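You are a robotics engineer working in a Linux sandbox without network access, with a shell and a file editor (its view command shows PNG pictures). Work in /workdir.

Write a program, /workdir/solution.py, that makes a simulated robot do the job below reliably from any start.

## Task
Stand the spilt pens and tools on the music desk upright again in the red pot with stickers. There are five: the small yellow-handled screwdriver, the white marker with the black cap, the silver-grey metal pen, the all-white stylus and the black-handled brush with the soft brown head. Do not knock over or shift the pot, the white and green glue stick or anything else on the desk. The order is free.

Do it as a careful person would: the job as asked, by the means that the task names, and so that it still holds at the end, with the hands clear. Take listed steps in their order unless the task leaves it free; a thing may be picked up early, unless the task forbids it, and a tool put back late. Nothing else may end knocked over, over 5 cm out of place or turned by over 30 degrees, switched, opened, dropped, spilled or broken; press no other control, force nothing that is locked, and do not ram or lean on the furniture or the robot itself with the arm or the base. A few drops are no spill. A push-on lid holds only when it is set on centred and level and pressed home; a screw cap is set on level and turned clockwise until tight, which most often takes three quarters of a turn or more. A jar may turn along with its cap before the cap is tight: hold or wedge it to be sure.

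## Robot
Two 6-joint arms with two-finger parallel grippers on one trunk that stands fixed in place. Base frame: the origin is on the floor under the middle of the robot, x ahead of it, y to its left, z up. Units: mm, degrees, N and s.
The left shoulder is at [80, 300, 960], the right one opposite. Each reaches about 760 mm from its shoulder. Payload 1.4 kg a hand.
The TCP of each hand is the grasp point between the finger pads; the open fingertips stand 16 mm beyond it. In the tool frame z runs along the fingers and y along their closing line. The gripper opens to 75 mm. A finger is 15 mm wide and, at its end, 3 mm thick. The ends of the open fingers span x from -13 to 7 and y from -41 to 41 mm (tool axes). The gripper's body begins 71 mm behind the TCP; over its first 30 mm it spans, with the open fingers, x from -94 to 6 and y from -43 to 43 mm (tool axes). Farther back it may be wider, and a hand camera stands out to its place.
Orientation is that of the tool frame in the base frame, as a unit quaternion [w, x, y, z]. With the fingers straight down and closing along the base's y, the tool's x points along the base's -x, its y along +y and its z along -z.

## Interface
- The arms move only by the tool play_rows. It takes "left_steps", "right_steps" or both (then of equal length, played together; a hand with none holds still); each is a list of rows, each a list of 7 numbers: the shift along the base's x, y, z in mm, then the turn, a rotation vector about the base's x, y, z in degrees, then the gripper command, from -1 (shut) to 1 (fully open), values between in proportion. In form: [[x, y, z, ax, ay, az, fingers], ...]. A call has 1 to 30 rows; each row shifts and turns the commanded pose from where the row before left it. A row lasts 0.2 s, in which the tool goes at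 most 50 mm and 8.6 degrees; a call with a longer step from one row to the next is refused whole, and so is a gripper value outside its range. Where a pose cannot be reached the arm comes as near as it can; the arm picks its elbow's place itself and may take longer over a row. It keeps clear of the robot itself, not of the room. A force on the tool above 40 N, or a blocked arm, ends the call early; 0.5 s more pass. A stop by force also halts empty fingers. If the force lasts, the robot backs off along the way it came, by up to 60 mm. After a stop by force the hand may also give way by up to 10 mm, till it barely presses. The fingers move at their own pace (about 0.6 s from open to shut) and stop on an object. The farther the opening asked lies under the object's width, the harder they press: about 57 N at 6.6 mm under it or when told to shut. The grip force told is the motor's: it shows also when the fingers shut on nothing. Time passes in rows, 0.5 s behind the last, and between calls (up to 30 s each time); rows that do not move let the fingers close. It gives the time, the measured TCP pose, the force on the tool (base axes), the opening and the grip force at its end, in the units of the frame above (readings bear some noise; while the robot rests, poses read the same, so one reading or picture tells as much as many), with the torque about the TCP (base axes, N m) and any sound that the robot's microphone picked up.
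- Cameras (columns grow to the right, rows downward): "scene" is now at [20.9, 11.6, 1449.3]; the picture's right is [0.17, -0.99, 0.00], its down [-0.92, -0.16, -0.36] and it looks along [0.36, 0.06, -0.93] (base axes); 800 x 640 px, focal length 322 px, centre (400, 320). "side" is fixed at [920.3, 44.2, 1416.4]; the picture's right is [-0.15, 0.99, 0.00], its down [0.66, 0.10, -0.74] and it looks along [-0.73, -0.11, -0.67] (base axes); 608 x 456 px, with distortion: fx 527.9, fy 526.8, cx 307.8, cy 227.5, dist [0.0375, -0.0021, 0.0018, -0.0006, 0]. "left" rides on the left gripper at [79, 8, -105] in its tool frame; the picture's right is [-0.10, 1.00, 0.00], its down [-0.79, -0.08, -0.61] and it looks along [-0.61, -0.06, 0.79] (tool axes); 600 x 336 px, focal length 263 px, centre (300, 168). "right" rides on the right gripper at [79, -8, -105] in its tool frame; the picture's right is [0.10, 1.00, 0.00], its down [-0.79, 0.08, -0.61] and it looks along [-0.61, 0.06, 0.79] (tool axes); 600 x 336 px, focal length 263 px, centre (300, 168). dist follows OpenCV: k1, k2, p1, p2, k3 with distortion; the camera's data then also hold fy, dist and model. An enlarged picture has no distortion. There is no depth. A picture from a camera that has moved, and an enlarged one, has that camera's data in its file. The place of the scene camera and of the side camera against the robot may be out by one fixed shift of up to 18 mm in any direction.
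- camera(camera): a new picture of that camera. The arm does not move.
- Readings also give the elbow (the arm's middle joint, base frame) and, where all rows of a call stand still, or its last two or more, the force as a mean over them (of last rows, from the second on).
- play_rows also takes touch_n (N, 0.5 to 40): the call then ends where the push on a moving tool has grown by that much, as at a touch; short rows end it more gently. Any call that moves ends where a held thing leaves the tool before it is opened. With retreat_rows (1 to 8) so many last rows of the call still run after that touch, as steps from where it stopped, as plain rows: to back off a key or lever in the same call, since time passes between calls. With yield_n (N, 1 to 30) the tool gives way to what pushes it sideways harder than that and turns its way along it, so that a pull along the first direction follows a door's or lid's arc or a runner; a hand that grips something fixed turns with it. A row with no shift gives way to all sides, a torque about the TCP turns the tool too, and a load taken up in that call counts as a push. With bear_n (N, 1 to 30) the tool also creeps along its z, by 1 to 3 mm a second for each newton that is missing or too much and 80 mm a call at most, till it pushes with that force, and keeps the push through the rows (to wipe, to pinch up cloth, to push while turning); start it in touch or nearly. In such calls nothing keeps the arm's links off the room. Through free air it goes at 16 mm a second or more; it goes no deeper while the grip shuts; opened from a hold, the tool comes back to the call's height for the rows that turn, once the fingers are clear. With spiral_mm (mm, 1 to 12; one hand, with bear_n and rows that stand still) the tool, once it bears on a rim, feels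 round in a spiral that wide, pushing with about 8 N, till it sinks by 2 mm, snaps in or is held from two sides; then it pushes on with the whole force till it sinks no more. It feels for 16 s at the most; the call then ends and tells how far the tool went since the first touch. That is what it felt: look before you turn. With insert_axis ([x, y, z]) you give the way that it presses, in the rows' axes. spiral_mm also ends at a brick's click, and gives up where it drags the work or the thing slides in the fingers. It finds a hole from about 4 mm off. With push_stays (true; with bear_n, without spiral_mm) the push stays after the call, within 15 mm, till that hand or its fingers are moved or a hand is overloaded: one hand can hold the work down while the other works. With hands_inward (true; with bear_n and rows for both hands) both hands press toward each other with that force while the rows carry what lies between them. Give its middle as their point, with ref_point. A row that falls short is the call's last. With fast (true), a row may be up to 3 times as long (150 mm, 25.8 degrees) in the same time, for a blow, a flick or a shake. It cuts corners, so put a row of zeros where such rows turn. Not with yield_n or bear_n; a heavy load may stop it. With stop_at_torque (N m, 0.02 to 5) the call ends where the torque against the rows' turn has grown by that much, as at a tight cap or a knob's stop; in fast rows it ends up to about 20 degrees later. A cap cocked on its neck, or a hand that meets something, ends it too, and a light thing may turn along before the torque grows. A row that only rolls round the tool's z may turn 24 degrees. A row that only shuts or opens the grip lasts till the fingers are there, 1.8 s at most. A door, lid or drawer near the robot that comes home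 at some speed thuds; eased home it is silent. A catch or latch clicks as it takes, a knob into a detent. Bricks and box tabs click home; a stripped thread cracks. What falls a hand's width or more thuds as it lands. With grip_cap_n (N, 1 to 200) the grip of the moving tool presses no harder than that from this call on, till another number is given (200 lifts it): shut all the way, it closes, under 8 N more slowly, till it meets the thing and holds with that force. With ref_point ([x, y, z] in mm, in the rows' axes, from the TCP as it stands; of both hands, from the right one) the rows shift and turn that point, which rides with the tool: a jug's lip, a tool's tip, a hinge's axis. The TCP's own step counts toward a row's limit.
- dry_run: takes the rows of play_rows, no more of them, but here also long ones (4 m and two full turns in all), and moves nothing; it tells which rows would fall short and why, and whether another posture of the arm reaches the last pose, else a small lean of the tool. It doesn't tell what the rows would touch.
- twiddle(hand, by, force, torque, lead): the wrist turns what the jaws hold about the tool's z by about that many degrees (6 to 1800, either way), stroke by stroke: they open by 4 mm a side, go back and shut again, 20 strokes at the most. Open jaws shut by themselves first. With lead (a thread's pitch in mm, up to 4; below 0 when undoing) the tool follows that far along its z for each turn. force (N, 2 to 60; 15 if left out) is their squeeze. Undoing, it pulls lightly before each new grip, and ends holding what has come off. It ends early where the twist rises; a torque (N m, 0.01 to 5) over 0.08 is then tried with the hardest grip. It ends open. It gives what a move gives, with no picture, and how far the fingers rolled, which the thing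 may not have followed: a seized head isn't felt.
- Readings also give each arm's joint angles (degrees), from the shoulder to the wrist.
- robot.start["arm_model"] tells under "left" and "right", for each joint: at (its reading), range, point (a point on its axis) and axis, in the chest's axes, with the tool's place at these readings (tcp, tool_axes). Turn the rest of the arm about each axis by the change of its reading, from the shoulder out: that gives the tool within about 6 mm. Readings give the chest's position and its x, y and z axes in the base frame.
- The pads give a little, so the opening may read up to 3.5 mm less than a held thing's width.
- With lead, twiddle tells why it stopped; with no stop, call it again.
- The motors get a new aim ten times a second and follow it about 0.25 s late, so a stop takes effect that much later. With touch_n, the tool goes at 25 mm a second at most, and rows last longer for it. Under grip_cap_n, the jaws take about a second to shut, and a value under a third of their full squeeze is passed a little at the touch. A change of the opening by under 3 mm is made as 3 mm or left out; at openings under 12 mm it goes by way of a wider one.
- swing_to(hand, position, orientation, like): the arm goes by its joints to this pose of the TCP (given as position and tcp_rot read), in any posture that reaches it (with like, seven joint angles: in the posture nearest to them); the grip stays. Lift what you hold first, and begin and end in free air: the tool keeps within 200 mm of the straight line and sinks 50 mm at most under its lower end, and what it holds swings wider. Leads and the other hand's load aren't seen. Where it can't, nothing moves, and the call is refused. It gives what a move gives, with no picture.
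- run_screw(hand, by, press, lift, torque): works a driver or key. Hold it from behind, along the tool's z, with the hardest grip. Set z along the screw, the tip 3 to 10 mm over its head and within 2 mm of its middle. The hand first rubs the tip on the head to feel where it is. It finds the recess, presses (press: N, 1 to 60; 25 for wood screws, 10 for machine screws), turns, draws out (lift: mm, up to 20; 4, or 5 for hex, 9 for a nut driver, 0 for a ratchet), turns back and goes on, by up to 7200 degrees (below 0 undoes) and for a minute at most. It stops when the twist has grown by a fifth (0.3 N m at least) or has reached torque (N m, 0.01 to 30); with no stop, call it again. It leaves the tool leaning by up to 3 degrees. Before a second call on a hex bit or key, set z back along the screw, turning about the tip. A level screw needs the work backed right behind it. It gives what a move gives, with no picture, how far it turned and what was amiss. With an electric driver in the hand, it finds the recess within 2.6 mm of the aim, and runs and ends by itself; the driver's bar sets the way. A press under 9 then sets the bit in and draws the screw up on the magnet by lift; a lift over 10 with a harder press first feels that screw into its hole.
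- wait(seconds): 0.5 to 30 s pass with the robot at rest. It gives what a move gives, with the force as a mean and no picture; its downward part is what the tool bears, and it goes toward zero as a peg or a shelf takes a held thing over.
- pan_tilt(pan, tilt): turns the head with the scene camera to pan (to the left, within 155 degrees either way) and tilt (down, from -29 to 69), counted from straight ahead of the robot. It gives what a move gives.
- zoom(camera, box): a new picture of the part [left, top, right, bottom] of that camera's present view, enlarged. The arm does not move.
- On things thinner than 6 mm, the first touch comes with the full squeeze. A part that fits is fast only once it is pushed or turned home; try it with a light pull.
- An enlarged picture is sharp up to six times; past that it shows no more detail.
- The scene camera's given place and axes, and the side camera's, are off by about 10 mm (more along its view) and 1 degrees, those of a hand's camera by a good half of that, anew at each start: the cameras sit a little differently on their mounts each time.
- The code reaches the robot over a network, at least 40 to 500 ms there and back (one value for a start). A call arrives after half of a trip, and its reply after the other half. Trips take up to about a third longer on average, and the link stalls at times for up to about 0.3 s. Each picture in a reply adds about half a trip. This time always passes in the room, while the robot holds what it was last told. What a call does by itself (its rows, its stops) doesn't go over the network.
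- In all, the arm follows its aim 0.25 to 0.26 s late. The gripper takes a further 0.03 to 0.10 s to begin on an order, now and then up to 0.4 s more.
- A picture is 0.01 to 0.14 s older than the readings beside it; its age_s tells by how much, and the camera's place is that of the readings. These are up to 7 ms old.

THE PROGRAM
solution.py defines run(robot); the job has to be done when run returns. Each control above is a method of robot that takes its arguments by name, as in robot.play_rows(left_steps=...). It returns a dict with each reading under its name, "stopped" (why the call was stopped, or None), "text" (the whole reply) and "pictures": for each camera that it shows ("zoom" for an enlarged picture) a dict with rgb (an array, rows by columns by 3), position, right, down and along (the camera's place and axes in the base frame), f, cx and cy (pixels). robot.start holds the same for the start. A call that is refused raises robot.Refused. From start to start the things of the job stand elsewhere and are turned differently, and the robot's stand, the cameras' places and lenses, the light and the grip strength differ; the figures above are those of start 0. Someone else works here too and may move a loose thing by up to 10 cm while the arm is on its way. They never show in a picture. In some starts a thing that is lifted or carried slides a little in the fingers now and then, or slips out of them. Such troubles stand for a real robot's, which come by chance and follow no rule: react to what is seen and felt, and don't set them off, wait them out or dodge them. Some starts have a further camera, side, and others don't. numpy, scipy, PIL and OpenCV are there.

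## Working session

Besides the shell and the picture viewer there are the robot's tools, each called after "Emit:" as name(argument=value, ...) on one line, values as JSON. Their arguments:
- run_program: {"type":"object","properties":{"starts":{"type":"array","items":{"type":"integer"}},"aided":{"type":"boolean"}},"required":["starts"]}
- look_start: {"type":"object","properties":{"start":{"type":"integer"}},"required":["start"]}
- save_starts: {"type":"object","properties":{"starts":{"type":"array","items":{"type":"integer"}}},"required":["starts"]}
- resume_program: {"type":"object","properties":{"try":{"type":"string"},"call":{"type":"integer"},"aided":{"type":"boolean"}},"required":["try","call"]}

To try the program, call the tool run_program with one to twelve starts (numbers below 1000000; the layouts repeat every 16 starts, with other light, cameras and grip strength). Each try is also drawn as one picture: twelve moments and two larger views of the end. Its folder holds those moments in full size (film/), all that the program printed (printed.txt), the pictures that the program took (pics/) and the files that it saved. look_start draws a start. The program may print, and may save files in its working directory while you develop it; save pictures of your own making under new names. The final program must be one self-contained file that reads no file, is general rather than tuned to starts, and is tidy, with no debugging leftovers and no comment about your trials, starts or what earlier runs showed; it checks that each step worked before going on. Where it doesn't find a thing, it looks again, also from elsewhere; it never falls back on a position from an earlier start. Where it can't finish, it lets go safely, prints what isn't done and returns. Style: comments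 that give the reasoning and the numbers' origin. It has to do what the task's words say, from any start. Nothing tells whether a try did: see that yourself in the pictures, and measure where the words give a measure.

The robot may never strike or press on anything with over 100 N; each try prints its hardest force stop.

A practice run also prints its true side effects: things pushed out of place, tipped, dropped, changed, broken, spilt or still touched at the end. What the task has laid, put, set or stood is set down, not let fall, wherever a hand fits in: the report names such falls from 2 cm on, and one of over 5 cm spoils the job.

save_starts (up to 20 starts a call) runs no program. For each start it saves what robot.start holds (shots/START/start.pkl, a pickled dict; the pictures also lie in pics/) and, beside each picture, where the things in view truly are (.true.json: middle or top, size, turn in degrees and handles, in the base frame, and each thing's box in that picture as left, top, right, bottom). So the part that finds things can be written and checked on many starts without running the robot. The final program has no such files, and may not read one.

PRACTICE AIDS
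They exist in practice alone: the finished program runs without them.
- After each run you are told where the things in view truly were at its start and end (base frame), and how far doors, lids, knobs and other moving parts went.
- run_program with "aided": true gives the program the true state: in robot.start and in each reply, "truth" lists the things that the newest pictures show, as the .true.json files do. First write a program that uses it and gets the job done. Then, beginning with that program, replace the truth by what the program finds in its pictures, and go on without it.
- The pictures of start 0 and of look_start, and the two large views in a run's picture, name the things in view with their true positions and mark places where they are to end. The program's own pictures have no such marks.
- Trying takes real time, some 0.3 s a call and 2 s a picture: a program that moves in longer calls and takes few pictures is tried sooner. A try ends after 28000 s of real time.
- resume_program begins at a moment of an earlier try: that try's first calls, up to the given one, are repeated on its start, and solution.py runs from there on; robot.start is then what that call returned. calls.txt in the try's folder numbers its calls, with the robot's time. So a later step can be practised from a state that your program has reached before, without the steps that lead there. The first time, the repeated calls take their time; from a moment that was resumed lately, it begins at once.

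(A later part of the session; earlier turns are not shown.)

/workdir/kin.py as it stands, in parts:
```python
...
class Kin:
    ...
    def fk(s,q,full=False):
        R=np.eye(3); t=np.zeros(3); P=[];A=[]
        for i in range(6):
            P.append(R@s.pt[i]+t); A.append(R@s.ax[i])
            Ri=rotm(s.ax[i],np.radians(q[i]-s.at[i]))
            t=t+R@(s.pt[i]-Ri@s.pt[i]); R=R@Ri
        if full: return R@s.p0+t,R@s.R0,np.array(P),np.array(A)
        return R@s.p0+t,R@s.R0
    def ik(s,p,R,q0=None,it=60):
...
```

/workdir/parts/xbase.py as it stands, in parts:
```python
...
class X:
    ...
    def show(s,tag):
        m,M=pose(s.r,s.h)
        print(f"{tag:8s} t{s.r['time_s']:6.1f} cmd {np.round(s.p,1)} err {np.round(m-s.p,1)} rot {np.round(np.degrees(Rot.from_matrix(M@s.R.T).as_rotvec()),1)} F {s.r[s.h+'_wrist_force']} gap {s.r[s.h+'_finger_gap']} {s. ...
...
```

View /workdir/v.png

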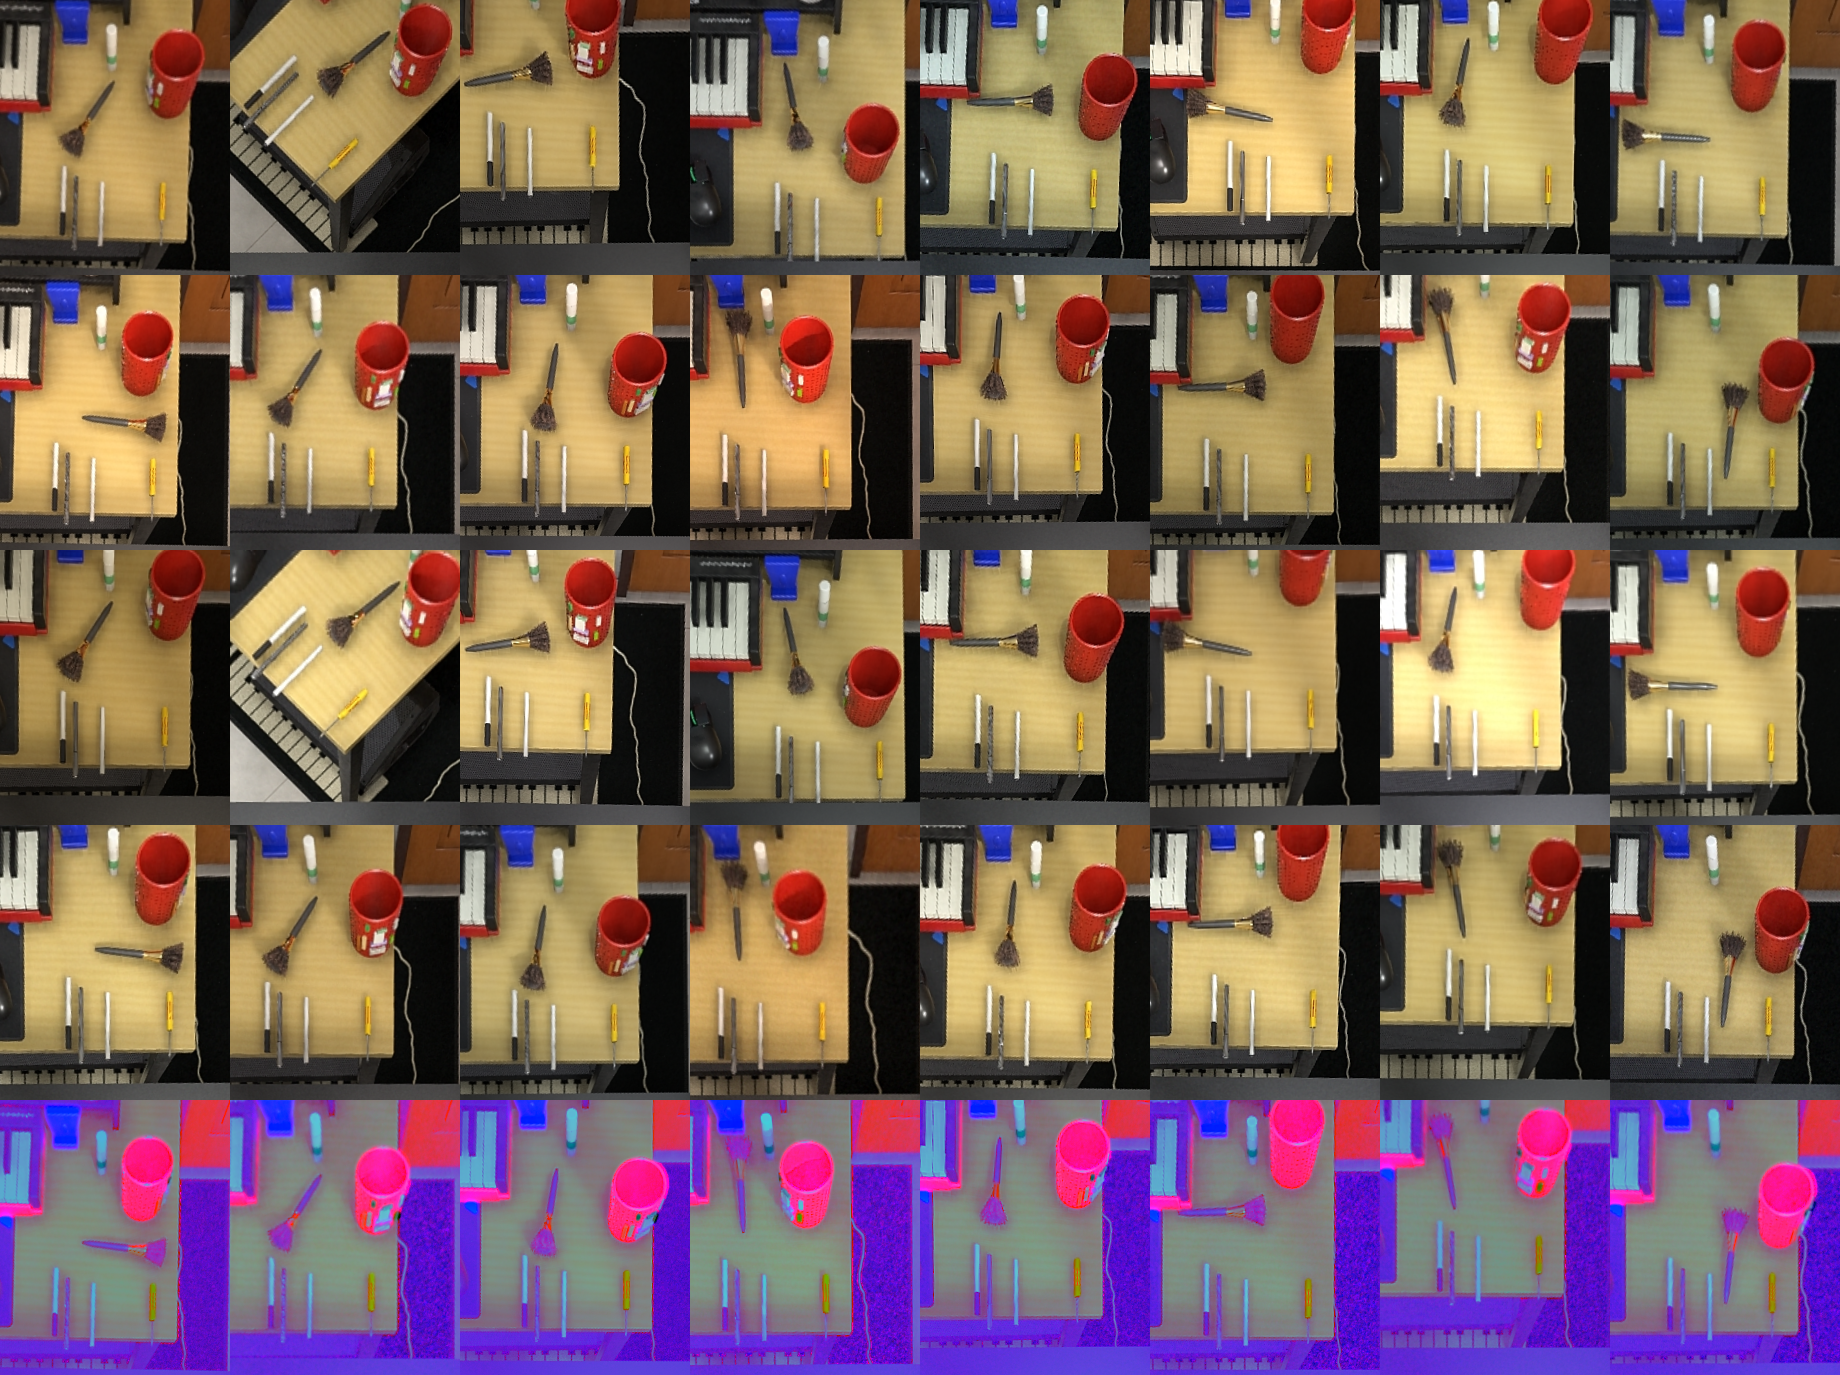

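```bash
cd /workdir; cat > t7.py <<'E'
import numpy as np, re, pickle, cv2
from scipy.spatial.transform import Rotation as Rot
from kin import *
np.set_printoptions(precision=2,suppress=True,linewidth=150)
for s in (0,6):
  st=pickle.load(open(f'shots/{s}/start.pkl','rb')); K=Kin(st,'right')
  prev=None
  for l in open(f'runs/006_start{s}/printed.txt').read().split('\n')[:23]:
    m=re.findall(r'\[([^\]]*)\]',l)
    c,e,r=[np.array([float(x) for x in v.split()]) for v in m[:3]]
    qm=np.array(eval(m[4]))[[0,1,3,4,5,6]]
    pm,Rm=K.fk(qm)
    qc,_=K.ik(pm-e,Rot.from_rotvec(-np.radians(r)).as_matrix()@Rm,qm)
    if prev is not None and s==0: print(l[:6],'moved',qm-prev,'cmd-meas',qc-qm,np.round(pm-c-e,1))
    prev=qm
def proj(c,p):
    d=p-c['position']; z=d@c['along']; return np.stack([c['cx']+c['f']*(d@c['right'])/z,c['cy']+c['f']*(d@c['down'])/z],-1)
log=pickle.load(open('runs/004_start0/log.pkl','rb'))
c=log[2]['pictures']['zoom']
out=[]
for z,x0,x1 in((756,620,250),(860,620,250)):
    X,Y=np.meshgrid(np.arange(x0,x1,-.4),np.arange(150,-150,-.4),indexing='ij')
    u=proj(c,np.stack([X,Y,0*X+z],-1)).astype(np.float32)
    im=cv2.remap(c['rgb'],u[...,0]-.5,u[...,1]-.5,cv2.INTER_CUBIC)
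    im[::25,::25]=(0,255,255); im[::125,::5]=(0,255,255); im[::5,::125]=(0,255,255)
    out.append(im)
cv2.imwrite('v.png',np.hstack(out)[:,:,::-1])
c=log[1]['pictures']['scene']
E
python3 t7.py
```

```text
b      moved [ 34.1  13.9 -15.1   0.6   0.1  34. ] cmd-meas [-0.11  0.55 -0.41  0.27  0.31  0.19] [-0.2 -0.1  0.1]
wait   moved [ 0.   0.  -0.1  0.   0.   0. ] cmd-meas [-0.06  0.59 -0.45  0.34  0.38  0.23] [-0.1  0.3  0.4]
wait   moved [0. 0. 0. 0. 0. 0.] cmd-meas [-0.06  0.54 -0.37  0.3   0.38  0.24] [-0.3  0.2  0.4]
down   moved [ 0.   4.1  4.4 -8.6  0.   0.1] cmd-meas [-0.11  0.37  0.77 -0.45  0.32  0.09] [ 0.   0.1 -0.1]
wait   moved [0.1 0.  0.  0.  0.  0. ] cmd-meas [-0.09  0.31  0.84 -0.53  0.39  0.11] [-0.4  0.6  0. ]
030    moved [0.1 0.3 0.  0.  0.  0.2] cmd-meas [ 0.05  0.41  0.15 -0.23  0.37  0.25] [-0.2  0.2 -0. ]
030    moved [ 0.3  0.3 -0.4  0.1  0.   0.3] cmd-meas [ 0.06  0.51 -0.12 -0.05  0.37  0.26] [-0.4  0.2 -0.1]
0-30   moved [-0.2 -0.1  0.  -0.1  0.   0. ] cmd-meas [-0.07  0.14  0.59 -0.32  0.3  -0.07] [-0.   0.5  0.3]
0-30   moved [-0.1  0.   0.8 -0.2  0.  -0.1] cmd-meas [-0.24 -0.23  0.42 -0.27  0.35 -0.24] [-0.2  0.4  0.4]
0-30   moved [-0.3  0.   0.9 -0.4  0.1 -0.3] cmd-meas [-0.24 -0.62  0.22 -0.18  0.39 -0.24] [0.1 0.2 0.2]
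300    moved [-0.4  0.1 -0.1  0.1  0.  -0.4] cmd-meas [-0.2  -0.31 -0.33 -0.02  0.31 -0.2 ] [-0.  -0.4 -0. ]
300    moved [-0.2  0.  -0.6  0.   0.  -0.2] cmd-meas [-0.26  0.21 -0.68  0.37  0.35 -0.26] [ 0.3 -0.1  0.1]
-300   moved [ 0.1 -0.1  0.1  0.   0.   0. ] cmd-meas [-0.08 -0.25  0.15  0.    0.35  0.03] [-0.  -0.3  0.3]
-300   moved [ 0.2  0.   0.6 -0.2  0.   0.1] cmd-meas [-0.   -0.68  0.35 -0.18  0.32  0.2 ] [ 0.1 -0.1  0.1]
-300   moved [ 0.1 -0.2  0.6 -0.2  0.   0.1] cmd-meas [ 0.2  -0.93  0.54 -0.4   0.3   0.4 ] [0.2 0.3 0.1]
00-10  moved [ 0.   0.1  0.8 -1.7  0.   0. ] cmd-meas [ 0.16 -0.01  0.49 -0.37  0.29  0.36] [ 0.2 -0.   0. ]
00-10  moved [ 0.1  0.3  0.9 -1.9  0.   0.1] cmd-meas [ 0.12  0.63  0.47 -0.35  0.4   0.32] [ 0.  0. -0.]
003    moved [0. 0. 0. 0. 0. 0.] cmd-meas [0.13 0.34 0.24 0.17 0.4  0.32] [ 0.   0.1 -0.1]
003    moved [0.  0.  0.  0.5 0.  0. ] cmd-meas [ 0.09  0.04 -0.02  0.31  0.38  0.29] [-0.  -0.2  0.1]
003    moved [0.  0.  0.  0.5 0.  0. ] cmd-meas [ 0.08 -0.2  -0.3   0.4   0.35  0.28] [-0.1 -0.3 -0.2]
0010   moved [ 0.  -0.3 -0.6  1.9  0.   0.1] cmd-meas [ 0.03 -1.01 -0.39  0.17  0.28  0.24] [-0.  -0.3  0.2]
c      moved [  0.8   6.3 -17.   20.3  -9.5   0.1] cmd-meas [ 0.19  0.75 -0.59  0.2  -0.35  0.02] [ 0.2 -0.3  0.1]
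```

View /workdir/v.png

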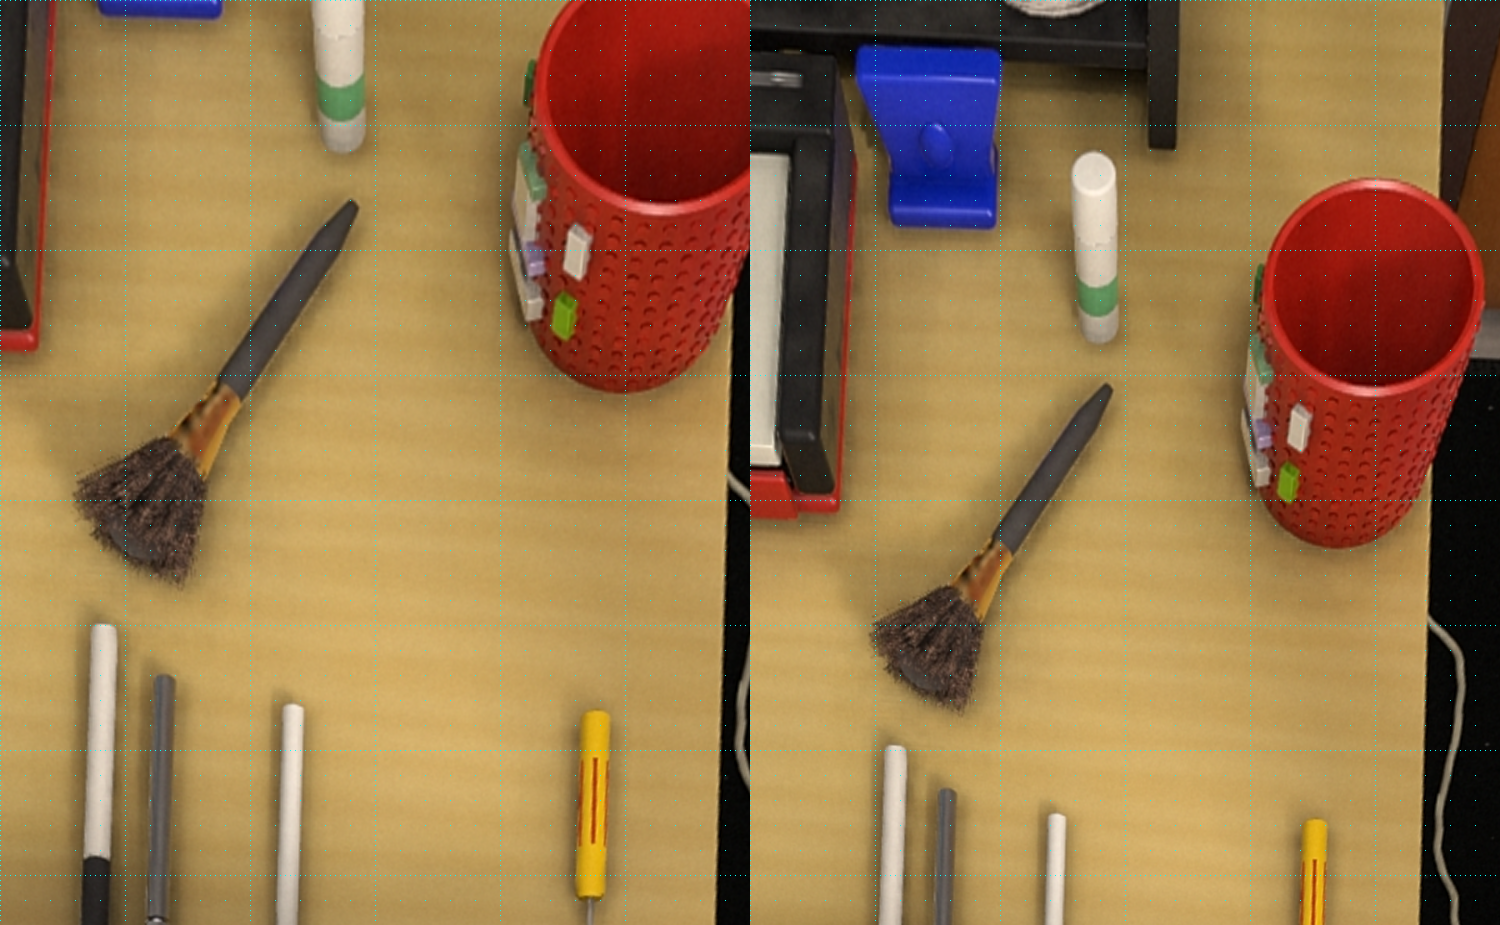

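```bash
cd /workdir; cat > parts/a_head.py <<'E'
"""Stand five spilt pens and tools upright in the red pot.

The head camera maps the desk.  For each thing a planner picks an arm and a
grip at the upper end that can be reached and is clear of everything, both on
the desk and over the pot; a thing that has no such grip is first laid down
where it has one.  The hand's camera steers the fingers onto the thing, the head
camera steers its lower end into the pot, and it is lowered to the pot's floor
before the fingers open.

Units are mm, degrees and N, in the base frame unless "tool" is said.
"""
from dataclasses import dataclass, replace
from itertools import product

import cv2
import numpy as np
from scipy.spatial.transform import Rotation

UP = np.array([0.0, 0.0, 1.0])

# Sizes of the desk and the things, measured in enlarged top views.
DESK_Z = 750.0
POT_RIM_Z = DESK_Z + 110.0
POT_FLOOR_Z = DESK_Z + 7.0
POT_RADIUS = 44.0           # outside, at the rim; the wall is 4 mm thick
POT_FOOT_RADIUS = 40.0
GLUE_RADIUS = 10.0
GLUE_HEIGHT = 86.0


@dataclass(frozen=True)
class Kind:
    """A thing as a row of round parts, from the end that goes down to the top."""
    name: str
    parts: tuple            # (from, to, diameter, colour) each
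    grip: float             # where it is held for the pot, from its lower end
    axis_z: float           # height of its axis over the desk as it lies
    either_way: bool        # whether it may stand on either end

    @property
    def length(self):
        return self.parts[-1][1]

    def diameter(self, at):
        return next((d for _, to, d, _ in self.parts if at <= to), self.parts[-1][2])

    def reversed(self):
        parts = tuple((self.length - b, self.length - a, d, c) for a, b, d, c in self.parts[::-1])
        return replace(self, parts=parts)


# The pot is 103 mm deep inside, so a grip 115 mm or more from the lower end
# keeps the fingers over the rim.  The brush is held at its ferrule, head up,
# and the screwdriver by its handle, blade down.
KINDS = (
    Kind("screwdriver", ((0, 56, 3.5, "plain"), (56, 130, 11.5, "yellow")), 116, 6.0, False),
    Kind("marker", ((0, 47, 11.5, "dark"), (47, 140, 11, "white")), 123, 6.0, True),
    Kind("metal pen", ((0, 147, 9.5, "grey"),), 126, 5.0, True),
    Kind("stylus", ((0, 135, 9, "white"),), 119, 4.5, True),
    Kind("brush", ((0, 20, 8, "dark"), (20, 90, 12, "dark"), (90, 120, 16, "gold"),
                   (120, 140, 30, "dark"), (140, 170, 44, "dark")), 106, 12.0, False),
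)


@dataclass(frozen=True)
class Thing:
    """A thing somewhere: its lower end, and the unit vector from there to its top."""
    kind: Kind
    foot: np.ndarray
    axis: np.ndarray

    def at(self, distance):
        return self.foot + np.multiply.outer(distance, self.axis)

    @property
    def middle(self):
        return self.at(self.kind.length / 2)

    @property
    def bearing(self):
        return bearing_of(self.axis)

    def reversed(self):
        return Thing(self.kind.reversed(), self.at(self.kind.length), -self.axis)

    def shifted(self, by):
        return replace(self, foot=self.foot + by)

    def balls(self):
        """Centres and radii of balls that fill it."""
        along = np.linspace(3, self.kind.length - 3, 20)
        return self.at(along), np.array([self.kind.diameter(s) / 2 for s in along])


class Setback(Exception):
    """A step did not work out; the hand lets go safely and the desk is surveyed anew."""


def unit(v):
    return v / np.linalg.norm(v, axis=-1, keepdims=True)


def level(bearing):
    """Horizontal unit vectors, counted from straight ahead to the left."""
    a = np.radians(bearing)
    return np.stack([np.cos(a), np.sin(a), np.zeros_like(a)], axis=-1)


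def bearing_of(v):
    return np.degrees(np.arctan2(v[..., 1], v[..., 0]))


def wrapped(angle):
    return (angle + 180.0) % 360.0 - 180.0


def turned(axis, angle):
    return Rotation.from_rotvec(np.radians(angle) * np.asarray(axis)).as_matrix()


def ramp(x, zero, one):
    return np.clip((x - zero) / (one - zero), 0.0, 1.0)


def grid(*axes):
    """All combinations of the given values, one a row."""
    return np.stack(np.meshgrid(*axes, indexing="ij"), axis=-1).reshape(-1, len(axes)).astype(float)


E
cat > parts/b_vision.py <<'E'
# --------------------------------------------------------------------------
# Seeing
# --------------------------------------------------------------------------

# The part of the desk's plane that the arms can work in, as a top view.
CELL = 2.0
MAP_X = np.arange(130.0, 800.0, CELL)
MAP_Y = np.arange(-300.0, 330.0, CELL)
MAP_POINTS = grid(MAP_X, MAP_Y, [DESK_Z]).reshape(len(MAP_X), len(MAP_Y), 3)


class View:
    """A picture, its pinhole camera, and for each colour a map of how well each pixel fits it."""

    def __init__(self, picture, wood=None):
        self.rgb = cv2.GaussianBlur(picture["rgb"].astype(np.float32), (0, 0), 0.8)
        self.origin = np.array(picture["position"], float)
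        self.axes = np.array([picture["right"], picture["down"], picture["along"]], float)
        self.focal = float(picture["f"])
        self.centre = np.array([picture["cx"], picture["cy"]]) - 0.5    # of pixel indices
        self.seen = np.ones(self.rgb.shape[:2], np.float32)             # 0 where the hand is in the way
        self.wood = self._wood_colour() if wood is None else wood
        self.maps = self._colour_maps()

    def _wood_colour(self):
        """The desk is by far the largest dull yellow area in the work space."""
        colours = self.sample(self.rgb, MAP_POINTS[::2, ::2]).reshape(-1, 3) + 1.0
        green, blue = colours[:, 1] / colours[:, 0], colours[:, 2] / colours[:, 1]
        like = (green > 0.72) & (green < 1.12) & (blue > 0.33) & (blue < 0.78) & (colours[:, 1] > 50)
        if like.sum() < 30:
            raise Setback("the desk is not in view")
        return np.median(colours[like], axis=0)

    def _colour_maps(self):
        """Colours as ratios to the desk's, which cancels the light's strength and cast.

        On this scale colourless things have 0.4 to 0.5 more (log) blue than
        wood, the yellow handle 0.6 or more less, and the pot over 0.8 more red.
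        """
        ratio = (self.rgb + 6.0) / (self.wood + 6.0).astype(np.float32)
        blue, red = np.log(ratio[..., 2] / ratio[..., 1]), np.log(ratio[..., 0] / ratio[..., 1])
        light = ratio[..., 1]
        wood = (ramp(blue, 0.33, 0.20) * ramp(blue, -0.42, -0.25) * ramp(abs(red), 0.32, 0.20)
                * ramp(light, 0.30, 0.42))
        # Brightness counts against the wood close by, so that shadows matter little.
        light = light * (cv2.blur(wood, (45, 45)) + 0.02) / (cv2.blur(wood * light, (45, 45)) + 0.02)
        colourless = ramp(blue, 0.16, 0.30) * ramp(red, 0.45, 0.25)
        yellow = ramp(blue, -0.22, -0.45) * ramp(light, 0.2, 0.35)
        maps = {
            "wood": wood,
            "other": 1.0 - wood,
            "plain": colourless,
            "white": colourless * ramp(light, 0.72, 0.95),
            "grey": colourless * ramp(light, 1.10, 0.85),
            "dark": ramp(light, 0.80, 0.60) * ramp(blue, 0.05, 0.20) * ramp(red, 0.55, 0.40),
            "yellow": yellow,
            "gold": 1.0 - colourless,
            "red": ramp(red, 0.45, 0.70) * ramp(ratio[..., 0], 0.12, 0.2),
            "green": ramp(red, -0.35, -0.50) * ramp(blue, 0.7, 0.5) * ramp(light, 0.3, 0.45),
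        }
        return {name: image.astype(np.float32) for name, image in maps.items()}

    def pixels(self, points):
        local = (np.asarray(points) - self.origin) @ self.axes.T
        return self.centre + self.focal * local[..., :2] / np.maximum(local[..., 2:], 1.0)

    def ray(self, pixel):
        return unit(np.append((np.asarray(pixel) - self.centre) / self.focal, 1.0) @ self.axes)

    def sample(self, image, points):
        """The image's values where points (rows, columns, 3) show; 0 outside of it."""
        where = self.pixels(points).astype(np.float32)
        return np.concatenate([cv2.remap(image, where[i:i + 30000], None, cv2.INTER_LINEAR)
                               for i in range(0, len(where), 30000)])

    def outline(self, points, margin):
        """The mask of what a convex body with these corners covers, widened by some pixels."""
        mask = np.zeros(self.seen.shape, np.uint8)
        hull = cv2.convexHull(np.clip(self.pixels(points), -3000, 3000).round().astype(np.int32))
        cv2.fillConvexPoly(mask, hull, 1)
        cv2.polylines(mask, [hull], True, 1, 2 * max(1, round(margin)))
        return mask > 0

    def agreement(self, points, colours, weights):
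        """How well the picture bears out each of many guesses, at best 1.

        A guess is a row of points, each with a colour that speaks for it
        (weight over 0) or against it.  Hidden points are left out, but a guess
        that is more than half hidden loses in proportion.
        """
        seen = self.sample(self.seen, points)
        total = np.zeros(len(points))
        for colour in set(colours):
            own = colours == colour
            total += (self.sample(self.maps[colour], points[:, own]) * seen[:, own]) @ weights[own]
        positive = np.maximum(weights, 0.0)
        return total / np.maximum(seen @ positive, 0.5 * positive.sum())


def best_fit(score, guess, spans, steps):
    """Search a grid round the guess for the highest score, then two finer ones round the best."""
    guess, spans, steps = (np.array(v, float) for v in (guess, spans, steps))
    for _ in range(3):
        trials = guess + grid(*(step * np.arange(-round(span / step), round(span / step) + 1)
                                for span, step in zip(spans, steps)))
        scores = np.concatenate([score(trials[i:i + 4000]) for i in range(0, len(trials), 4000)])
        # Of equal scores the one nearest the guess wins, so what cannot be seen stays as it was.
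        best = np.argmax(scores - 1e-4 * np.linalg.norm((trials - guess) / steps, axis=1))
        guess, spans, steps = trials[best], np.minimum(spans, steps), steps / 3
    return guess, scores[best]


def bar_pattern(kind, start=-np.inf, stop=np.inf, pitch=5.0, inside=None, outside="other"):
    """Where a thing shows its colours, and where beside it and past its ends nothing may show.

    Gives the points' places along and across its axis, their colours and weights.
    """
    rows = []
    for a, b, diameter, colour in kind.parts:
        radius, count = diameter / 2, max(1, round((b - a) / pitch))
        # A thin blade is under four pixels wide and counts less.
        weight = (b - a) / count * (0.3 if diameter < 5 else 1.0)
        for s in a + (np.arange(count) + 0.5) * (b - a) / count:
            for side in (-1, 1):
                rows.append((s, side * 0.55 * radius, inside or colour, weight))
                rows.append((s, side * (1.25 * radius + 2.0), outside, -weight))
    for end, out, part in ((0, -1, kind.parts[0]), (kind.length, 1, kind.parts[-1])):
        rows += [(end + out * past, 0.0, inside or part[3], -5.0) for past in (4.0, 8.0)]
    along, across, colours, weights = zip(*(row for row in rows if start <= row[0] <= stop))
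    return np.array(along), np.array(across), np.array(colours), np.array(weights)


def bar_agreement(view, pattern, feet, axes):
    """Scores for a round bar at each of the given places.  Its outline lies square to the sight line."""
    along, across, colours, weights = pattern
    sideways = unit(np.cross(axes, feet - view.origin))
    points = feet[:, None] + along[:, None] * axes[:, None] + across[:, None] * sideways[:, None]
    return view.agreement(points, colours, weights)


def fit_lying(view, guess, pattern, pivot, spans, steps):
    """Move a lying thing along and across its axis, and turn it about pivot, until it fits best."""
    def placed(trials):
        axes = level(guess.bearing + trials[:, 2])
        centres = guess.at(pivot + trials[:, 0]) + trials[:, 1:2] * np.cross(UP, guess.axis)
        return centres - pivot * axes, axes

    best, score = best_fit(lambda t: bar_agreement(view, pattern, *placed(t)), (0, 0, 0), spans, steps)
    feet, axes = placed(best[None])
    return Thing(guess.kind, feet[0], axes[0]), score


def find_lying(view, kinds, enough=0.5):
    """Find the things that lie on the desk.  The best match goes first and claims its pixels."""
    # Each thing has a part about 10 mm thick at two thirds or at a third of its length, so
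    # only narrow spots amid the wood need be tried for that point.
    other = view.sample(view.maps["other"] * view.seen, MAP_POINTS + 6.0 * UP)
    wood = view.sample(view.maps["wood"], MAP_POINTS + 6.0 * UP)
    spots = MAP_POINTS[(cv2.blur(other, (3, 3)) > 0.6) & (cv2.blur(wood, (13, 13)) > 0.25)][::2]
    if len(spots) == 0:
        return []
    candidates = []
    for kind in kinds:
        pivot = kind.length * (1 / 3 if kind.name == "brush" else 2 / 3)
        coarse, fine = bar_pattern(kind, pitch=16.0), bar_pattern(kind)
        centres = spots + kind.axis_z * UP
        bearings = np.arange(0.0, 360.0, 5.0)
        scores = np.array([bar_agreement(view, coarse, centres - pivot * axis, np.tile(axis, (len(spots), 1)))
                           for axis in level(bearings)])
        for _ in range(4):
            turn, spot = np.unravel_index(np.argmax(scores), scores.shape)
            if scores[turn, spot] < 0.6 * enough:
                break
            axis = level(bearings[turn])
            guess = Thing(kind, centres[spot] - pivot * axis, axis)
            candidates.append(fit_lying(view, guess, fine, pivot, (21, 3, 4), (3, 1, 1)))
            offset = centres - centres[spot]
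            same_line = (abs(offset @ np.cross(UP, axis)) < 9) & (abs(offset @ axis) < 110)
            scores[np.ix_(abs(wrapped(bearings - bearings[turn])) < 90, same_line)] = -1.0
    found = []
    for thing, score in sorted(candidates, key=lambda pair: -pair[1]):
        if score > enough and not any(o.kind.name == thing.kind.name or coincide(o, thing) for o in found):
            found.append(thing)
    return found


def coincide(one, other):
    """Whether two matches run along the same pixels for a good part of their length."""
    gaps = np.linalg.norm(one.balls()[0][:, None, :2] - other.balls()[0][None, :, :2], axis=-1)
    return np.mean(gaps.min(axis=1) < 7.0) > 0.3


def ring(radius, z, bearings):
    return radius * level(np.asarray(bearings, float)) + z * UP


def pot_corners(centre):
    around = np.arange(0, 360, 15)
    return centre + np.concatenate([ring(POT_FOOT_RADIUS + 6, DESK_Z, around), ring(POT_RADIUS + 3, POT_RIM_Z, around)])


def glue_corners(centre):
    around = np.arange(0, 360, 45)
    return centre + np.concatenate([ring(GLUE_RADIUS, z, around) for z in (DESK_Z, DESK_Z + GLUE_HEIGHT)])


def find_pot(view, near=None):
    """The pot's axis as (x, y, 0), from its red outline, or None.

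    The outline is the far half of the rim, the two sides and the near half of
    the foot.  The rim counts double, since that is where things go in.
    """
    def score(trials):
        centres = np.pad(trials, ((0, 0), (0, 1)))
        away = bearing_of(centres.mean(axis=0) - view.origin)
        points, weights = [], []
        for margin, sign in ((-2.0, 1.0), (2.0, -1.0), (-7.0, 0.5), (8.0, -0.5)):
            rim = ring(POT_RADIUS + margin, POT_RIM_Z, away + np.linspace(-90, 90, 19))
            foot = ring(POT_FOOT_RADIUS + margin, DESK_Z + 2, away + np.linspace(110, 250, 8))
            sides = [ring(POT_RADIUS - 1 + margin, z, [away - 90, away + 90]) for z in np.arange(775, 850, 15)]
            points += [rim, foot, *sides]
            weights += [2 * sign] * len(rim) + [sign] * (len(foot) + 2 * len(sides))
        return view.agreement(centres[:, None] + np.concatenate(points), np.array(["red"] * len(weights)),
                              np.array(weights))

    if near is None:
        red = view.sample(view.maps["red"], MAP_POINTS + (POT_RIM_Z - DESK_Z) * UP)
        filled = cv2.blur(red, (35, 35))
        near = MAP_POINTS[np.unravel_index(np.argmax(filled), filled.shape)]
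        spans = (84, 40)    # the pot's near wall fills the top view as well as its mouth does
    else:
        spans = (16, 16)
    best, fit = best_fit(score, near[:2], spans, (4, 4))
    best, fit = best_fit(score, best, (3, 3), (1, 1))
    return np.append(best, 0.0) if fit > 0.4 else None


def find_glue(view):
    """The glue stick's axis as (x, y, 0), or None: white, with a green band 13 to 28 mm up."""
    heights = np.arange(16.0, GLUE_HEIGHT, 6.0)
    colours = np.concatenate([np.where(heights < 30, "green", "white")] * 2 + [["white"] * 2 * len(heights), ["white"] * 2])
    weights = np.concatenate([np.ones(2 * len(heights)), -np.ones(2 * len(heights)), [-3.0, -3.0]])

    def score(trials):
        centres = np.pad(trials, ((0, 0), (0, 1))) + DESK_Z * UP
        sideways = unit(np.cross(UP, centres - view.origin))
        away = np.cross(sideways, UP)
        columns = [centres[:, None] + heights[:, None] * UP + (across * sideways - 5.0 * away)[:, None]
                   for across in (-6.5, 6.5, -14.0, 14.0)]
        past_top = [(centres + GLUE_HEIGHT * UP + past * away)[:, None] for past in (14.0, 19.0)]
        return view.agreement(np.concatenate(columns + past_top, axis=1), colours, weights)

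    white = view.sample(view.maps["white"], MAP_POINTS + 70.0 * UP)
    wood = view.sample(view.maps["wood"], MAP_POINTS + 70.0 * UP)
    spots = MAP_POINTS[(cv2.blur(white, (5, 5)) > 0.7) & (cv2.blur(wood, (21, 21)) > 0.15)][:, :2]
    if len(spots) == 0:
        return None
    best, fit = best_fit(score, spots[np.argmax(score(spots))], (10, 4), (2, 2))
    return np.append(best, 0.0) if fit > 0.5 else None


E
cat > t8.py <<'E'
import pickle,json,glob,time,sys
exec(open('parts/a_head.py').read()+open('parts/b_vision.py').read())
NM={'screwdriver':'small screwdriver','marker':'fine marker','metal pen':'steel pen','stylus':'stylus','brush':'make-up brush'}
np.set_printoptions(precision=0,suppress=True,linewidth=170)
for s in [int(a) for a in sys.argv[1:]] or range(32):
    d=pickle.load(open(f'shots/{s}/start.pkl','rb')); th={}
    for f in glob.glob(f'shots/{s}/pics/*.true.json'):
        for t in json.load(open(f))['things']: th[t['name']]=t
    t0=time.time(); v=View(d['pictures']['scene']); pot=find_pot(v); gl=find_glue(v)
    if pot is not None: v.seen[v.outline(pot_corners(pot),2)]=0
    if gl is not None: v.seen[v.outline(glue_corners(gl),2)]=0
    L=find_lying(v,KINDS,0.3)
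    o=f'{s} {time.time()-t0:.1f}s pot {pot[:2]-th["pen pot"]["centre"][:2] if pot is not None else None} glue {gl[:2] if gl is not None else None}'
    for t in sorted(L,key=lambda t:t.kind.name):
        sc=bar_agreement(v,bar_pattern(t.kind),t.foot[None],t.axis[None])[0]
        o+=f' |{t.kind.name[:3]} {t.middle[:2]-th[NM[t.kind.name]]["centre"][:2]} {t.bearing:.0f} {sc:.2f}'
    print(o)
E
python3 t8.py
```

```text
0 3.1s pot [-29. -11.] glue [581.   8.] |bru [-31.  -8.] 147 0.83 |mar [-21.  -6.] -2 0.94 |met [-7. -4.] -1 0.51 |scr [31. -4.] 178 0.79 |sty [-15.  -5.] -2 0.85
1 4.5s pot [20. 10.] glue [ 680. -118.] |bru [17. 17.] 130 0.87 |mar [20. 16.] -45 0.89 |met [19. 17.] -44 0.57 |scr [ 56. -27.] 135 0.81 |sty [20. 12.] -45 0.89
2 3.4s pot [43.  6.] glue [699.  82.] |bru [38.  7.] -79 0.93 |mar [31. 11.] 0 0.97 |met [36. 11.] 1 0.74 |scr [87.  5.] 180 0.77 |sty [36.  8.] -179 0.91
3 3.5s pot [-5. -6.] glue [554. -35.] |bru [-8. -6.] -169 0.93 |mar [-8. -4.] 0 0.95 |met [14. -4.] 0 0.63 |scr [51. -7.] 180 0.90 |sty [ 4. -6.] 0 0.85
4 3.1s pot [ -1. -32.] glue [607. -12.] |bru [  2. -34.] -88 0.85 |mar [  2. -25.] -2 0.98 |met [ 19. -24.] -1 0.69 |scr [ 56. -27.] 178 0.84 |sty [  5. -25.] 178 0.88
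5 4.0s pot [-26. -37.] glue [632. -19.] |bru [-24. -37.] 78 0.82 |mar [-21. -40.] -0 0.96 |met [-12. -39.] 0 0.63 |scr [ 35. -38.] 179 0.81 |sty [-14. -39.] -0 0.88
6 2.9s pot [ 12. -17.] glue [619.   3.] |bru [  5. -14.] 169 0.88 |mar [  9. -13.] 0 0.94 |met [ 18. -12.] -179 0.54 |scr [ 64. -16.] 178 0.81 |sty [ 13. -14.] 179 0.86
7 3.1s pot [-17.  13.] glue [590.  32.] |bru [-12.  18.] 86 0.79 |mar [-11.  17.] -1 0.93 |met [-3. 18.] 180 0.62 |scr [42. 16.] 179 0.81 |sty [-6. 17.] 179 0.85
8 3.1s pot [-40.  14.] glue [570.  28.] |bru [-31.   7.] -97 0.85 |mar [-23.  10.] -1 0.93 |met [-5. 12.] -0 0.54 |scr [-28.  17.] -1 0.77 |sty [-17.  12.] -2 0.84
9 2.8s pot [ -9. -11.] glue [592.  56.] |bru [-14. -12.] 149 0.86 |mar [ -7. -12.] -0 0.96 |met [  9. -11.] 179 0.62 |scr [ 49. -12.] 180 0.80 |sty [  1. -12.] 179 0.85
10 3.1s pot [ -1. -12.] glue [605.   9.] |bru [ -7. -10.] 171 0.93 |mar [-3. -9.] -0 0.99 |met [14. -8.] -180 0.66 |scr [ 54. -12.] 179 0.84 |sty [  1. -10.] 179 0.89
11 3.2s pot [-9.  0.] glue [600.  71.] |bru [1. 3.] 3 0.88 |mar [-10.   1.] 0 0.98 |met [9. 1.] -179 0.71 |scr [46. -0.] -180 0.81 |sty [-7. -1.] -180 0.87
12 3.1s pot [22.  8.] glue [628.  29.] |bru [19.  8.] 176 0.95 |mar [21.  7.] 1 0.99 |met [36.  7.] -179 0.74 |scr [79.  7.] -180 0.81 |sty [26.  6.] 0 0.88
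13 3.1s pot [-15.   5.] glue [589.  25.] |bru [-17.   6.] -89 0.85 |mar [-19.   8.] -0 0.97 |met [-3.  8.] -180 0.65 |scr [36.  5.] 180 0.81 |sty [-16.   6.] -0 0.89
14 3.2s pot [12.  4.] glue [678.  22.] |bru [24.  3.] 9 0.83 |mar [17.  1.] 0 0.88 |met [143. 121.] 180 0.45 |scr [74.  3.] 179 0.80 |sty [23.  1.] 180 0.87
15 3.1s pot [-5. -3.] glue [601.  19.] |bru [ 2. -3.] -7 0.90 |mar [-8.  0.] 0 0.97 |met [6. 1.] -180 0.66 |scr [48. -4.] 179 0.83 |sty [-5. -1.] 180 0.89
16 3.0s pot [28. -9.] glue [634.  11.] |bru [23. -4.] 148 0.90 |mar [26. -5.] 0 0.96 |met [35. -5.] -0 0.70 |scr [81. -9.] 179 0.81 |sty [28. -7.] -1 0.90
17 4.7s pot [ 23. -10.] glue [ 688. -138.] |bru [14. -2.] 130 0.81 |mar [18. -1.] -45 0.88 |met [23. -4.] 136 0.52 |scr [ 55. -46.] 135 0.80 |sty [18. -4.] -45 0.87
18 3.4s pot [-4. 14.] glue [653.  81.] |bru [4. 8.] -81 0.90 |mar [ 7. 15.] -1 0.96 |met [17. 16.] 179 0.60 |scr [60. 17.] 179 0.81 |sty [13. 15.] 179 0.87
19 3.5s pot [ 7. -8.] glue [562. -36.] |bru [ 4. -6.] -168 0.94 |mar [ 6. -6.] 0 0.96 |met [13. -6.] -179 0.67 |scr [63. -7.] -178 0.90 |sty [22. -8.] -179 0.87
20 3.1s pot [18. -2.] glue [628.  18.] |bru [22.  1.] -89 0.87 |mar [17.  5.] -1 0.96 |met [31.  5.] 179 0.70 |scr [69.  0.] 179 0.81 |sty [18.  3.] 179 0.88
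21 3.6s pot [14.  2.] glue [668.  24.] |bru [10. 12.] 78 0.76 |mar [6. 3.] 0 0.91 |met [15.  3.] -179 0.46 |scr [66.  0.] -179 0.80 |sty [12.  1.] -180 0.89
22 2.6s pot [18.  9.] glue [622.  30.] |bru [15.  9.] 170 0.85 |mar [18.  8.] 0 0.94 |met [27.  9.] -179 0.59 |scr [76.  9.] -180 0.80 |sty [25.  8.] 0 0.83
23 3.8s pot [-6.  2.] glue [608.  23.] |bru [-9.  5.] 88 0.79 |mar [-12.   1.] 1 0.95 |met [6. 1.] -179 0.61 |scr [47. -1.] -180 0.80 |sty [-6. -0.] 1 0.86
24 3.6s pot [ 10. -17.] glue [616.   4.] |bru [  7. -21.] -96 0.89 |mar [  4. -16.] 0 0.96 |met [ 21. -16.] -179 0.66 |scr [  6. -18.] -0 0.77 |sty [  8. -17.] 180 0.87
25 3.1s pot [-4. -4.] glue [598.  66.] |bru [-8. -3.] 149 0.92 |mar [-5. -4.] -0 0.98 |met [12. -3.] 180 0.71 |scr [53. -4.] -179 0.81 |sty [ 2. -4.] -0 0.88
26 3.2s pot [-19.  11.] glue [582.  34.] |bru [-26.  13.] 171 0.86 |mar [-20.  11.] 0 0.96 |met [-5. 12.] 1 0.61 |scr [38. 13.] 180 0.84 |sty [-12.  11.] 0 0.86
27 3.6s pot [-15.   8.] glue [601.  82.] |bru [-7. 10.] 3 0.86 |mar [-16.   8.] 1 0.95 |met [4. 9.] 1 0.70 |scr [41.  7.] -180 0.80 |sty [-13.   7.] 0 0.87
28 3.0s pot [-16. -18.] glue [592.  -0.] |bru [-18. -20.] 175 0.86 |mar [-12. -18.] -1 0.92 |met [  7. -15.] 180 0.47 |scr [ 43. -15.] 179 0.79 |sty [ -3. -16.] 179 0.85
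29 3.0s pot [ 5. -7.] glue [612.  12.] |bru [  9. -13.] -88 0.82 |mar [10. -8.] -1 0.93 |met [28. -6.] 180 0.57 |scr [66. -5.] 180 0.80 |sty [17. -7.] 179 0.82
30 3.5s pot [  7. -18.] glue [672.   0.] |bru [ 18. -17.] 8 0.84 |mar [ 11. -17.] -0 0.90 |met [ 60. 105.] 180 0.45 |scr [ 65. -17.] 180 0.81 |sty [ 16. -17.] -0 0.87
31 3.2s pot [-5.  3.] glue [598.  22.] |bru [1. 3.] -7 0.91 |mar [-5.  6.] -1 0.99 |met [11.  6.] -0 0.73 |scr [51.  3.] 179 0.86 |sty [3. 5.] 179 0.89
```

```bash
cd /workdir; python3 - <<'E'
s=open('parts/b_vision.py').read()
a=s.index('    def agreement('); b=s.index('def best_fit')
s=s[:a]+'''    def agreement(self, inner, outer, colours, against, weights):
        """How well the picture bears out each of many guessed outlines, from 0 to 1.

        An outline is a row of pairs of points: the inner one should show its
        colour, the outer one should not show the colour it is set against.
        Hidden pairs are left out, but a guess that is more than half hidden
        loses in proportion.
        """
        fits = self.sample(self.seen, inner) * self.sample(self.seen, outer)
        seen = fits @ weights
        for colour in set(colours):
            fits[:, colours == colour] *= self.sample(self.maps[colour], inner[:, colours == colour])
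        for colour in set(against):
            fits[:, against == colour] *= 1.0 - self.sample(self.maps[colour], outer[:, against == colour])
        return fits @ weights / np.maximum(seen, 0.5 * weights.sum())


'''+s[b:]
a=s.index('def bar_pattern'); b=s.index('def fit_lying')
s=s[:a]+'''def bar_pattern(kind, start=-np.inf, stop=np.inf, pitch=5.0, paint=None, beside="other"):
    """The outline of a thing, or of its stretch from start to stop, as pairs of points.

    Gives the inner and the outer points (along and across its axis), their
    colours and the pairs' weights.  With paint, all parts count as that colour.
    """
    pairs = []
    for a, b, diameter, colour in kind.parts:
        radius, count = diameter / 2, max(1, round((b - a) / pitch))
        for s, side in product(a + (np.arange(count) + 0.5) * (b - a) / count, (-1, 1)):
            inner = 0.55 * radius if diameter > 5 else 0.0
            pairs.append(((s, side * inner), (s, side * (1.25 * radius + 2.0)), paint or colour, beside,
                          (b - a) / count))
    # The ends and the changes of colour fix where it lies along its axis.
    for end, out, part in ((0, -1, kind.parts[0]), (kind.length, 1, kind.parts[-1])):
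        pairs += [((end - out * step, 0), (end + out * step, 0), paint or part[3], beside, 7.0) for step in (2.5, 6.0)]
    for lower, upper in zip(kind.parts, kind.parts[1:]):
        if lower[3] != upper[3] and not paint:
            out, part = (1, lower) if lower[3] == "dark" else (-1, upper)
            pairs += [((lower[1] - out * step, 0), (lower[1] + out * step, 0), part[3], part[3], 7.0)
                      for step in (2.5, 6.0)]
    return tuple(np.array(column) for column in zip(*(pair for pair in pairs if start <= pair[0][0] <= stop)))


def bar_agreement(view, pattern, feet, axes):
    """Scores for a round bar at each of the given places.  Its outline lies square to the sight line."""
    sideways = unit(np.cross(axes, feet - view.origin))
    inner, outer = (feet[:, None] + spots[:, :1] * axes[:, None] + spots[:, 1:] * sideways[:, None]
                    for spots in pattern[:2])
    return view.agreement(inner, outer, *pattern[2:])


'''+s[b:]
a=s.index('        points, weights = [], []'); b=s.index('    if near is None')
s=s[:a]+'''
        def outline(margin):
            return np.concatenate(
                [ring(POT_RADIUS + margin, POT_RIM_Z, away + np.linspace(-90, 90, 36)),
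                 ring(POT_FOOT_RADIUS + margin, DESK_Z + 2, away + np.linspace(110, 250, 8))]
                + [ring(POT_RADIUS - 1 + margin, z, [away - 90, away + 90]) for z in np.arange(775, 850, 15)])

        inner, outer = (np.concatenate([outline(2.0 * sign), outline(6.0 * sign)]) for sign in (-1, 1))
        red = np.array(["red"] * len(inner))
        return view.agreement(centres[:, None] + inner, centres[:, None] + outer, red, red, np.ones(len(red)))

'''+s[b:]
a=s.index('    heights = np.arange(16.0'); b=s.index('    white = view.sample(view.maps["white"], MAP_POINTS + 70')
s=s[:a]+'''    heights = np.tile(np.arange(16.0, GLUE_HEIGHT, 6.0), 2)
    sides = np.repeat([-1.0, 1.0], len(heights) // 2)
    colours = np.append(np.where(heights < 30, "green", "white"), "white")
    weights = np.append(np.ones(len(heights)), 5.0)

    def score(trials):
        centres = np.pad(trials, ((0, 0), (0, 1)))[:, None] + DESK_Z * UP
        sideways = unit(np.cross(UP, centres - view.origin))
        away = np.cross(sideways, UP)
        inner, outer = (np.concatenate([centres + heights[:, None] * UP + radius * sides[:, None] * sideways - 5 * away,
                                        centres + GLUE_HEIGHT * UP + radius * away], axis=1)
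                        for radius in (GLUE_RADIUS - 3.5, GLUE_RADIUS + 4.0))
        return view.agreement(inner, outer, colours, colours, weights)

'''+s[b:]
s=s.replace('"grey": colourless * ramp(light, 1.10, 0.85),','"grey": colourless * (1.0 - 0.7 * ramp(light, 0.85, 1.10)),')
open('parts/b_vision.py','w').write(s)
E
python3 t8.py 0 1 3 5 7 8 11 14 17 21 22 27 28 30
```

```text
0 3.4s pot [-30. -11.] glue [573.   8.] |bru [-28. -10.] 147 0.80 |mar [-21.  -6.] -2 0.95 |met [-24.  -4.] 179 0.54 |scr [-24.  -3.] -2 0.62 |sty [-23.  -5.] 178 0.82
1 5.0s pot [20. 10.] glue [ 675. -117.] |bru [17. 17.] 130 0.86 |mar [19. 16.] -45 0.89 |met [19. 18.] -44 0.59 |scr [15. 13.] -44 0.58 |sty [20. 12.] -45 0.85
3 3.8s pot [-5. -6.] glue [550. -36.] |bru [-6. -5.] -168 0.92 |mar [-8. -4.] -0 0.95 |met [-11.  -4.] 180 0.66 |scr [51. -7.] 180 0.77 |sty [-6. -6.] -180 0.82
5 4.4s pot [-26. -37.] glue [625. -19.] |bru [-24. -36.] 78 0.79 |mar [-21. -40.] -0 0.97 |met [-26. -39.] -180 0.64 |scr [-22. -37.] -0 0.60 |sty [-20. -39.] 180 0.84
7 3.5s pot [-17.  13.] glue [589.  32.] |bru [-12.  18.] 87 0.75 |mar [-12.  17.] -1 0.94 |met [-16.  18.] 180 0.62 |scr [-14.  17.] -1 0.61 |sty [-11.  17.] 179 0.82
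8 3.5s pot [-40.  13.] glue [562.  28.] |bru [-31.   3.] -97 0.79 |mar [-23.  10.] -1 0.94 |met [-30.  12.] 179 0.55 |scr [-27.  17.] -1 0.62 |sty [-26.  13.] 178 0.80
11 3.5s pot [-9.  0.] glue [595.  71.] |bru [0. 2.] 2 0.86 |mar [-10.   1.] 0 0.97 |met [-11.   1.] 1 0.71 |scr [-11.  -1.] 0 0.67 |sty [-8. -0.] 180 0.84
14 3.5s pot [13.  3.] glue [668.  22.] |bru [25.  3.] 9 0.83 |mar [17.  1.] 0 0.88 |met [ 66. 122.] 180 0.49 |scr [18.  3.] -0 0.60 |sty [18.  1.] 180 0.83
17 5.3s pot [ 22. -10.] glue [ 677. -136.] |bru [17. -4.] 130 0.79 |mar [17. -0.] -45 0.87 |met [17.  1.] 135 0.53 |scr [16. -7.] -45 0.59 |sty [18. -4.] -45 0.84
21 4.3s pot [13.  3.] glue [665.  23.] |bru [10. 12.] 78 0.74 |mar [6. 3.] 0 0.92 |met [ 52. 126.] 0 0.49 |scr [ 9. -0.] 1 0.60 |sty [8. 1.] -180 0.85
22 3.2s pot [18.  9.] glue [618.  31.] |bru [15.  9.] 170 0.84 |mar [18.  8.] 0 0.95 |met [12.  8.] 1 0.58 |scr [20.  9.] 1 0.61 |sty [18.  8.] -180 0.79
27 3.9s pot [-14.   8.] glue [591.  80.] |bru [-6. 10.] 3 0.85 |mar [-17.   8.] 1 0.95 |met [-19.   8.] 1 0.69 |scr [-16.   7.] 0 0.59 |sty [-14.   7.] 0 0.83
28 3.3s pot [-17. -18.] glue [586.  -0.] |bru [-16. -20.] 175 0.83 |mar [-12. -18.] -1 0.93 |met [-18. -16.] 180 0.49 |scr [-13. -14.] -1 0.62 |sty [-12. -16.] 179 0.81
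30 4.2s pot [  7. -18.] glue [662.   1.] |bru [ 21. -16.] 8 0.84 |mar [ 11. -17.] -0 0.92 |met [-10. 175.] 90 0.49 |scr [  8. -17.] 0 0.59 |sty [ 11. -17.] 180 0.84
```

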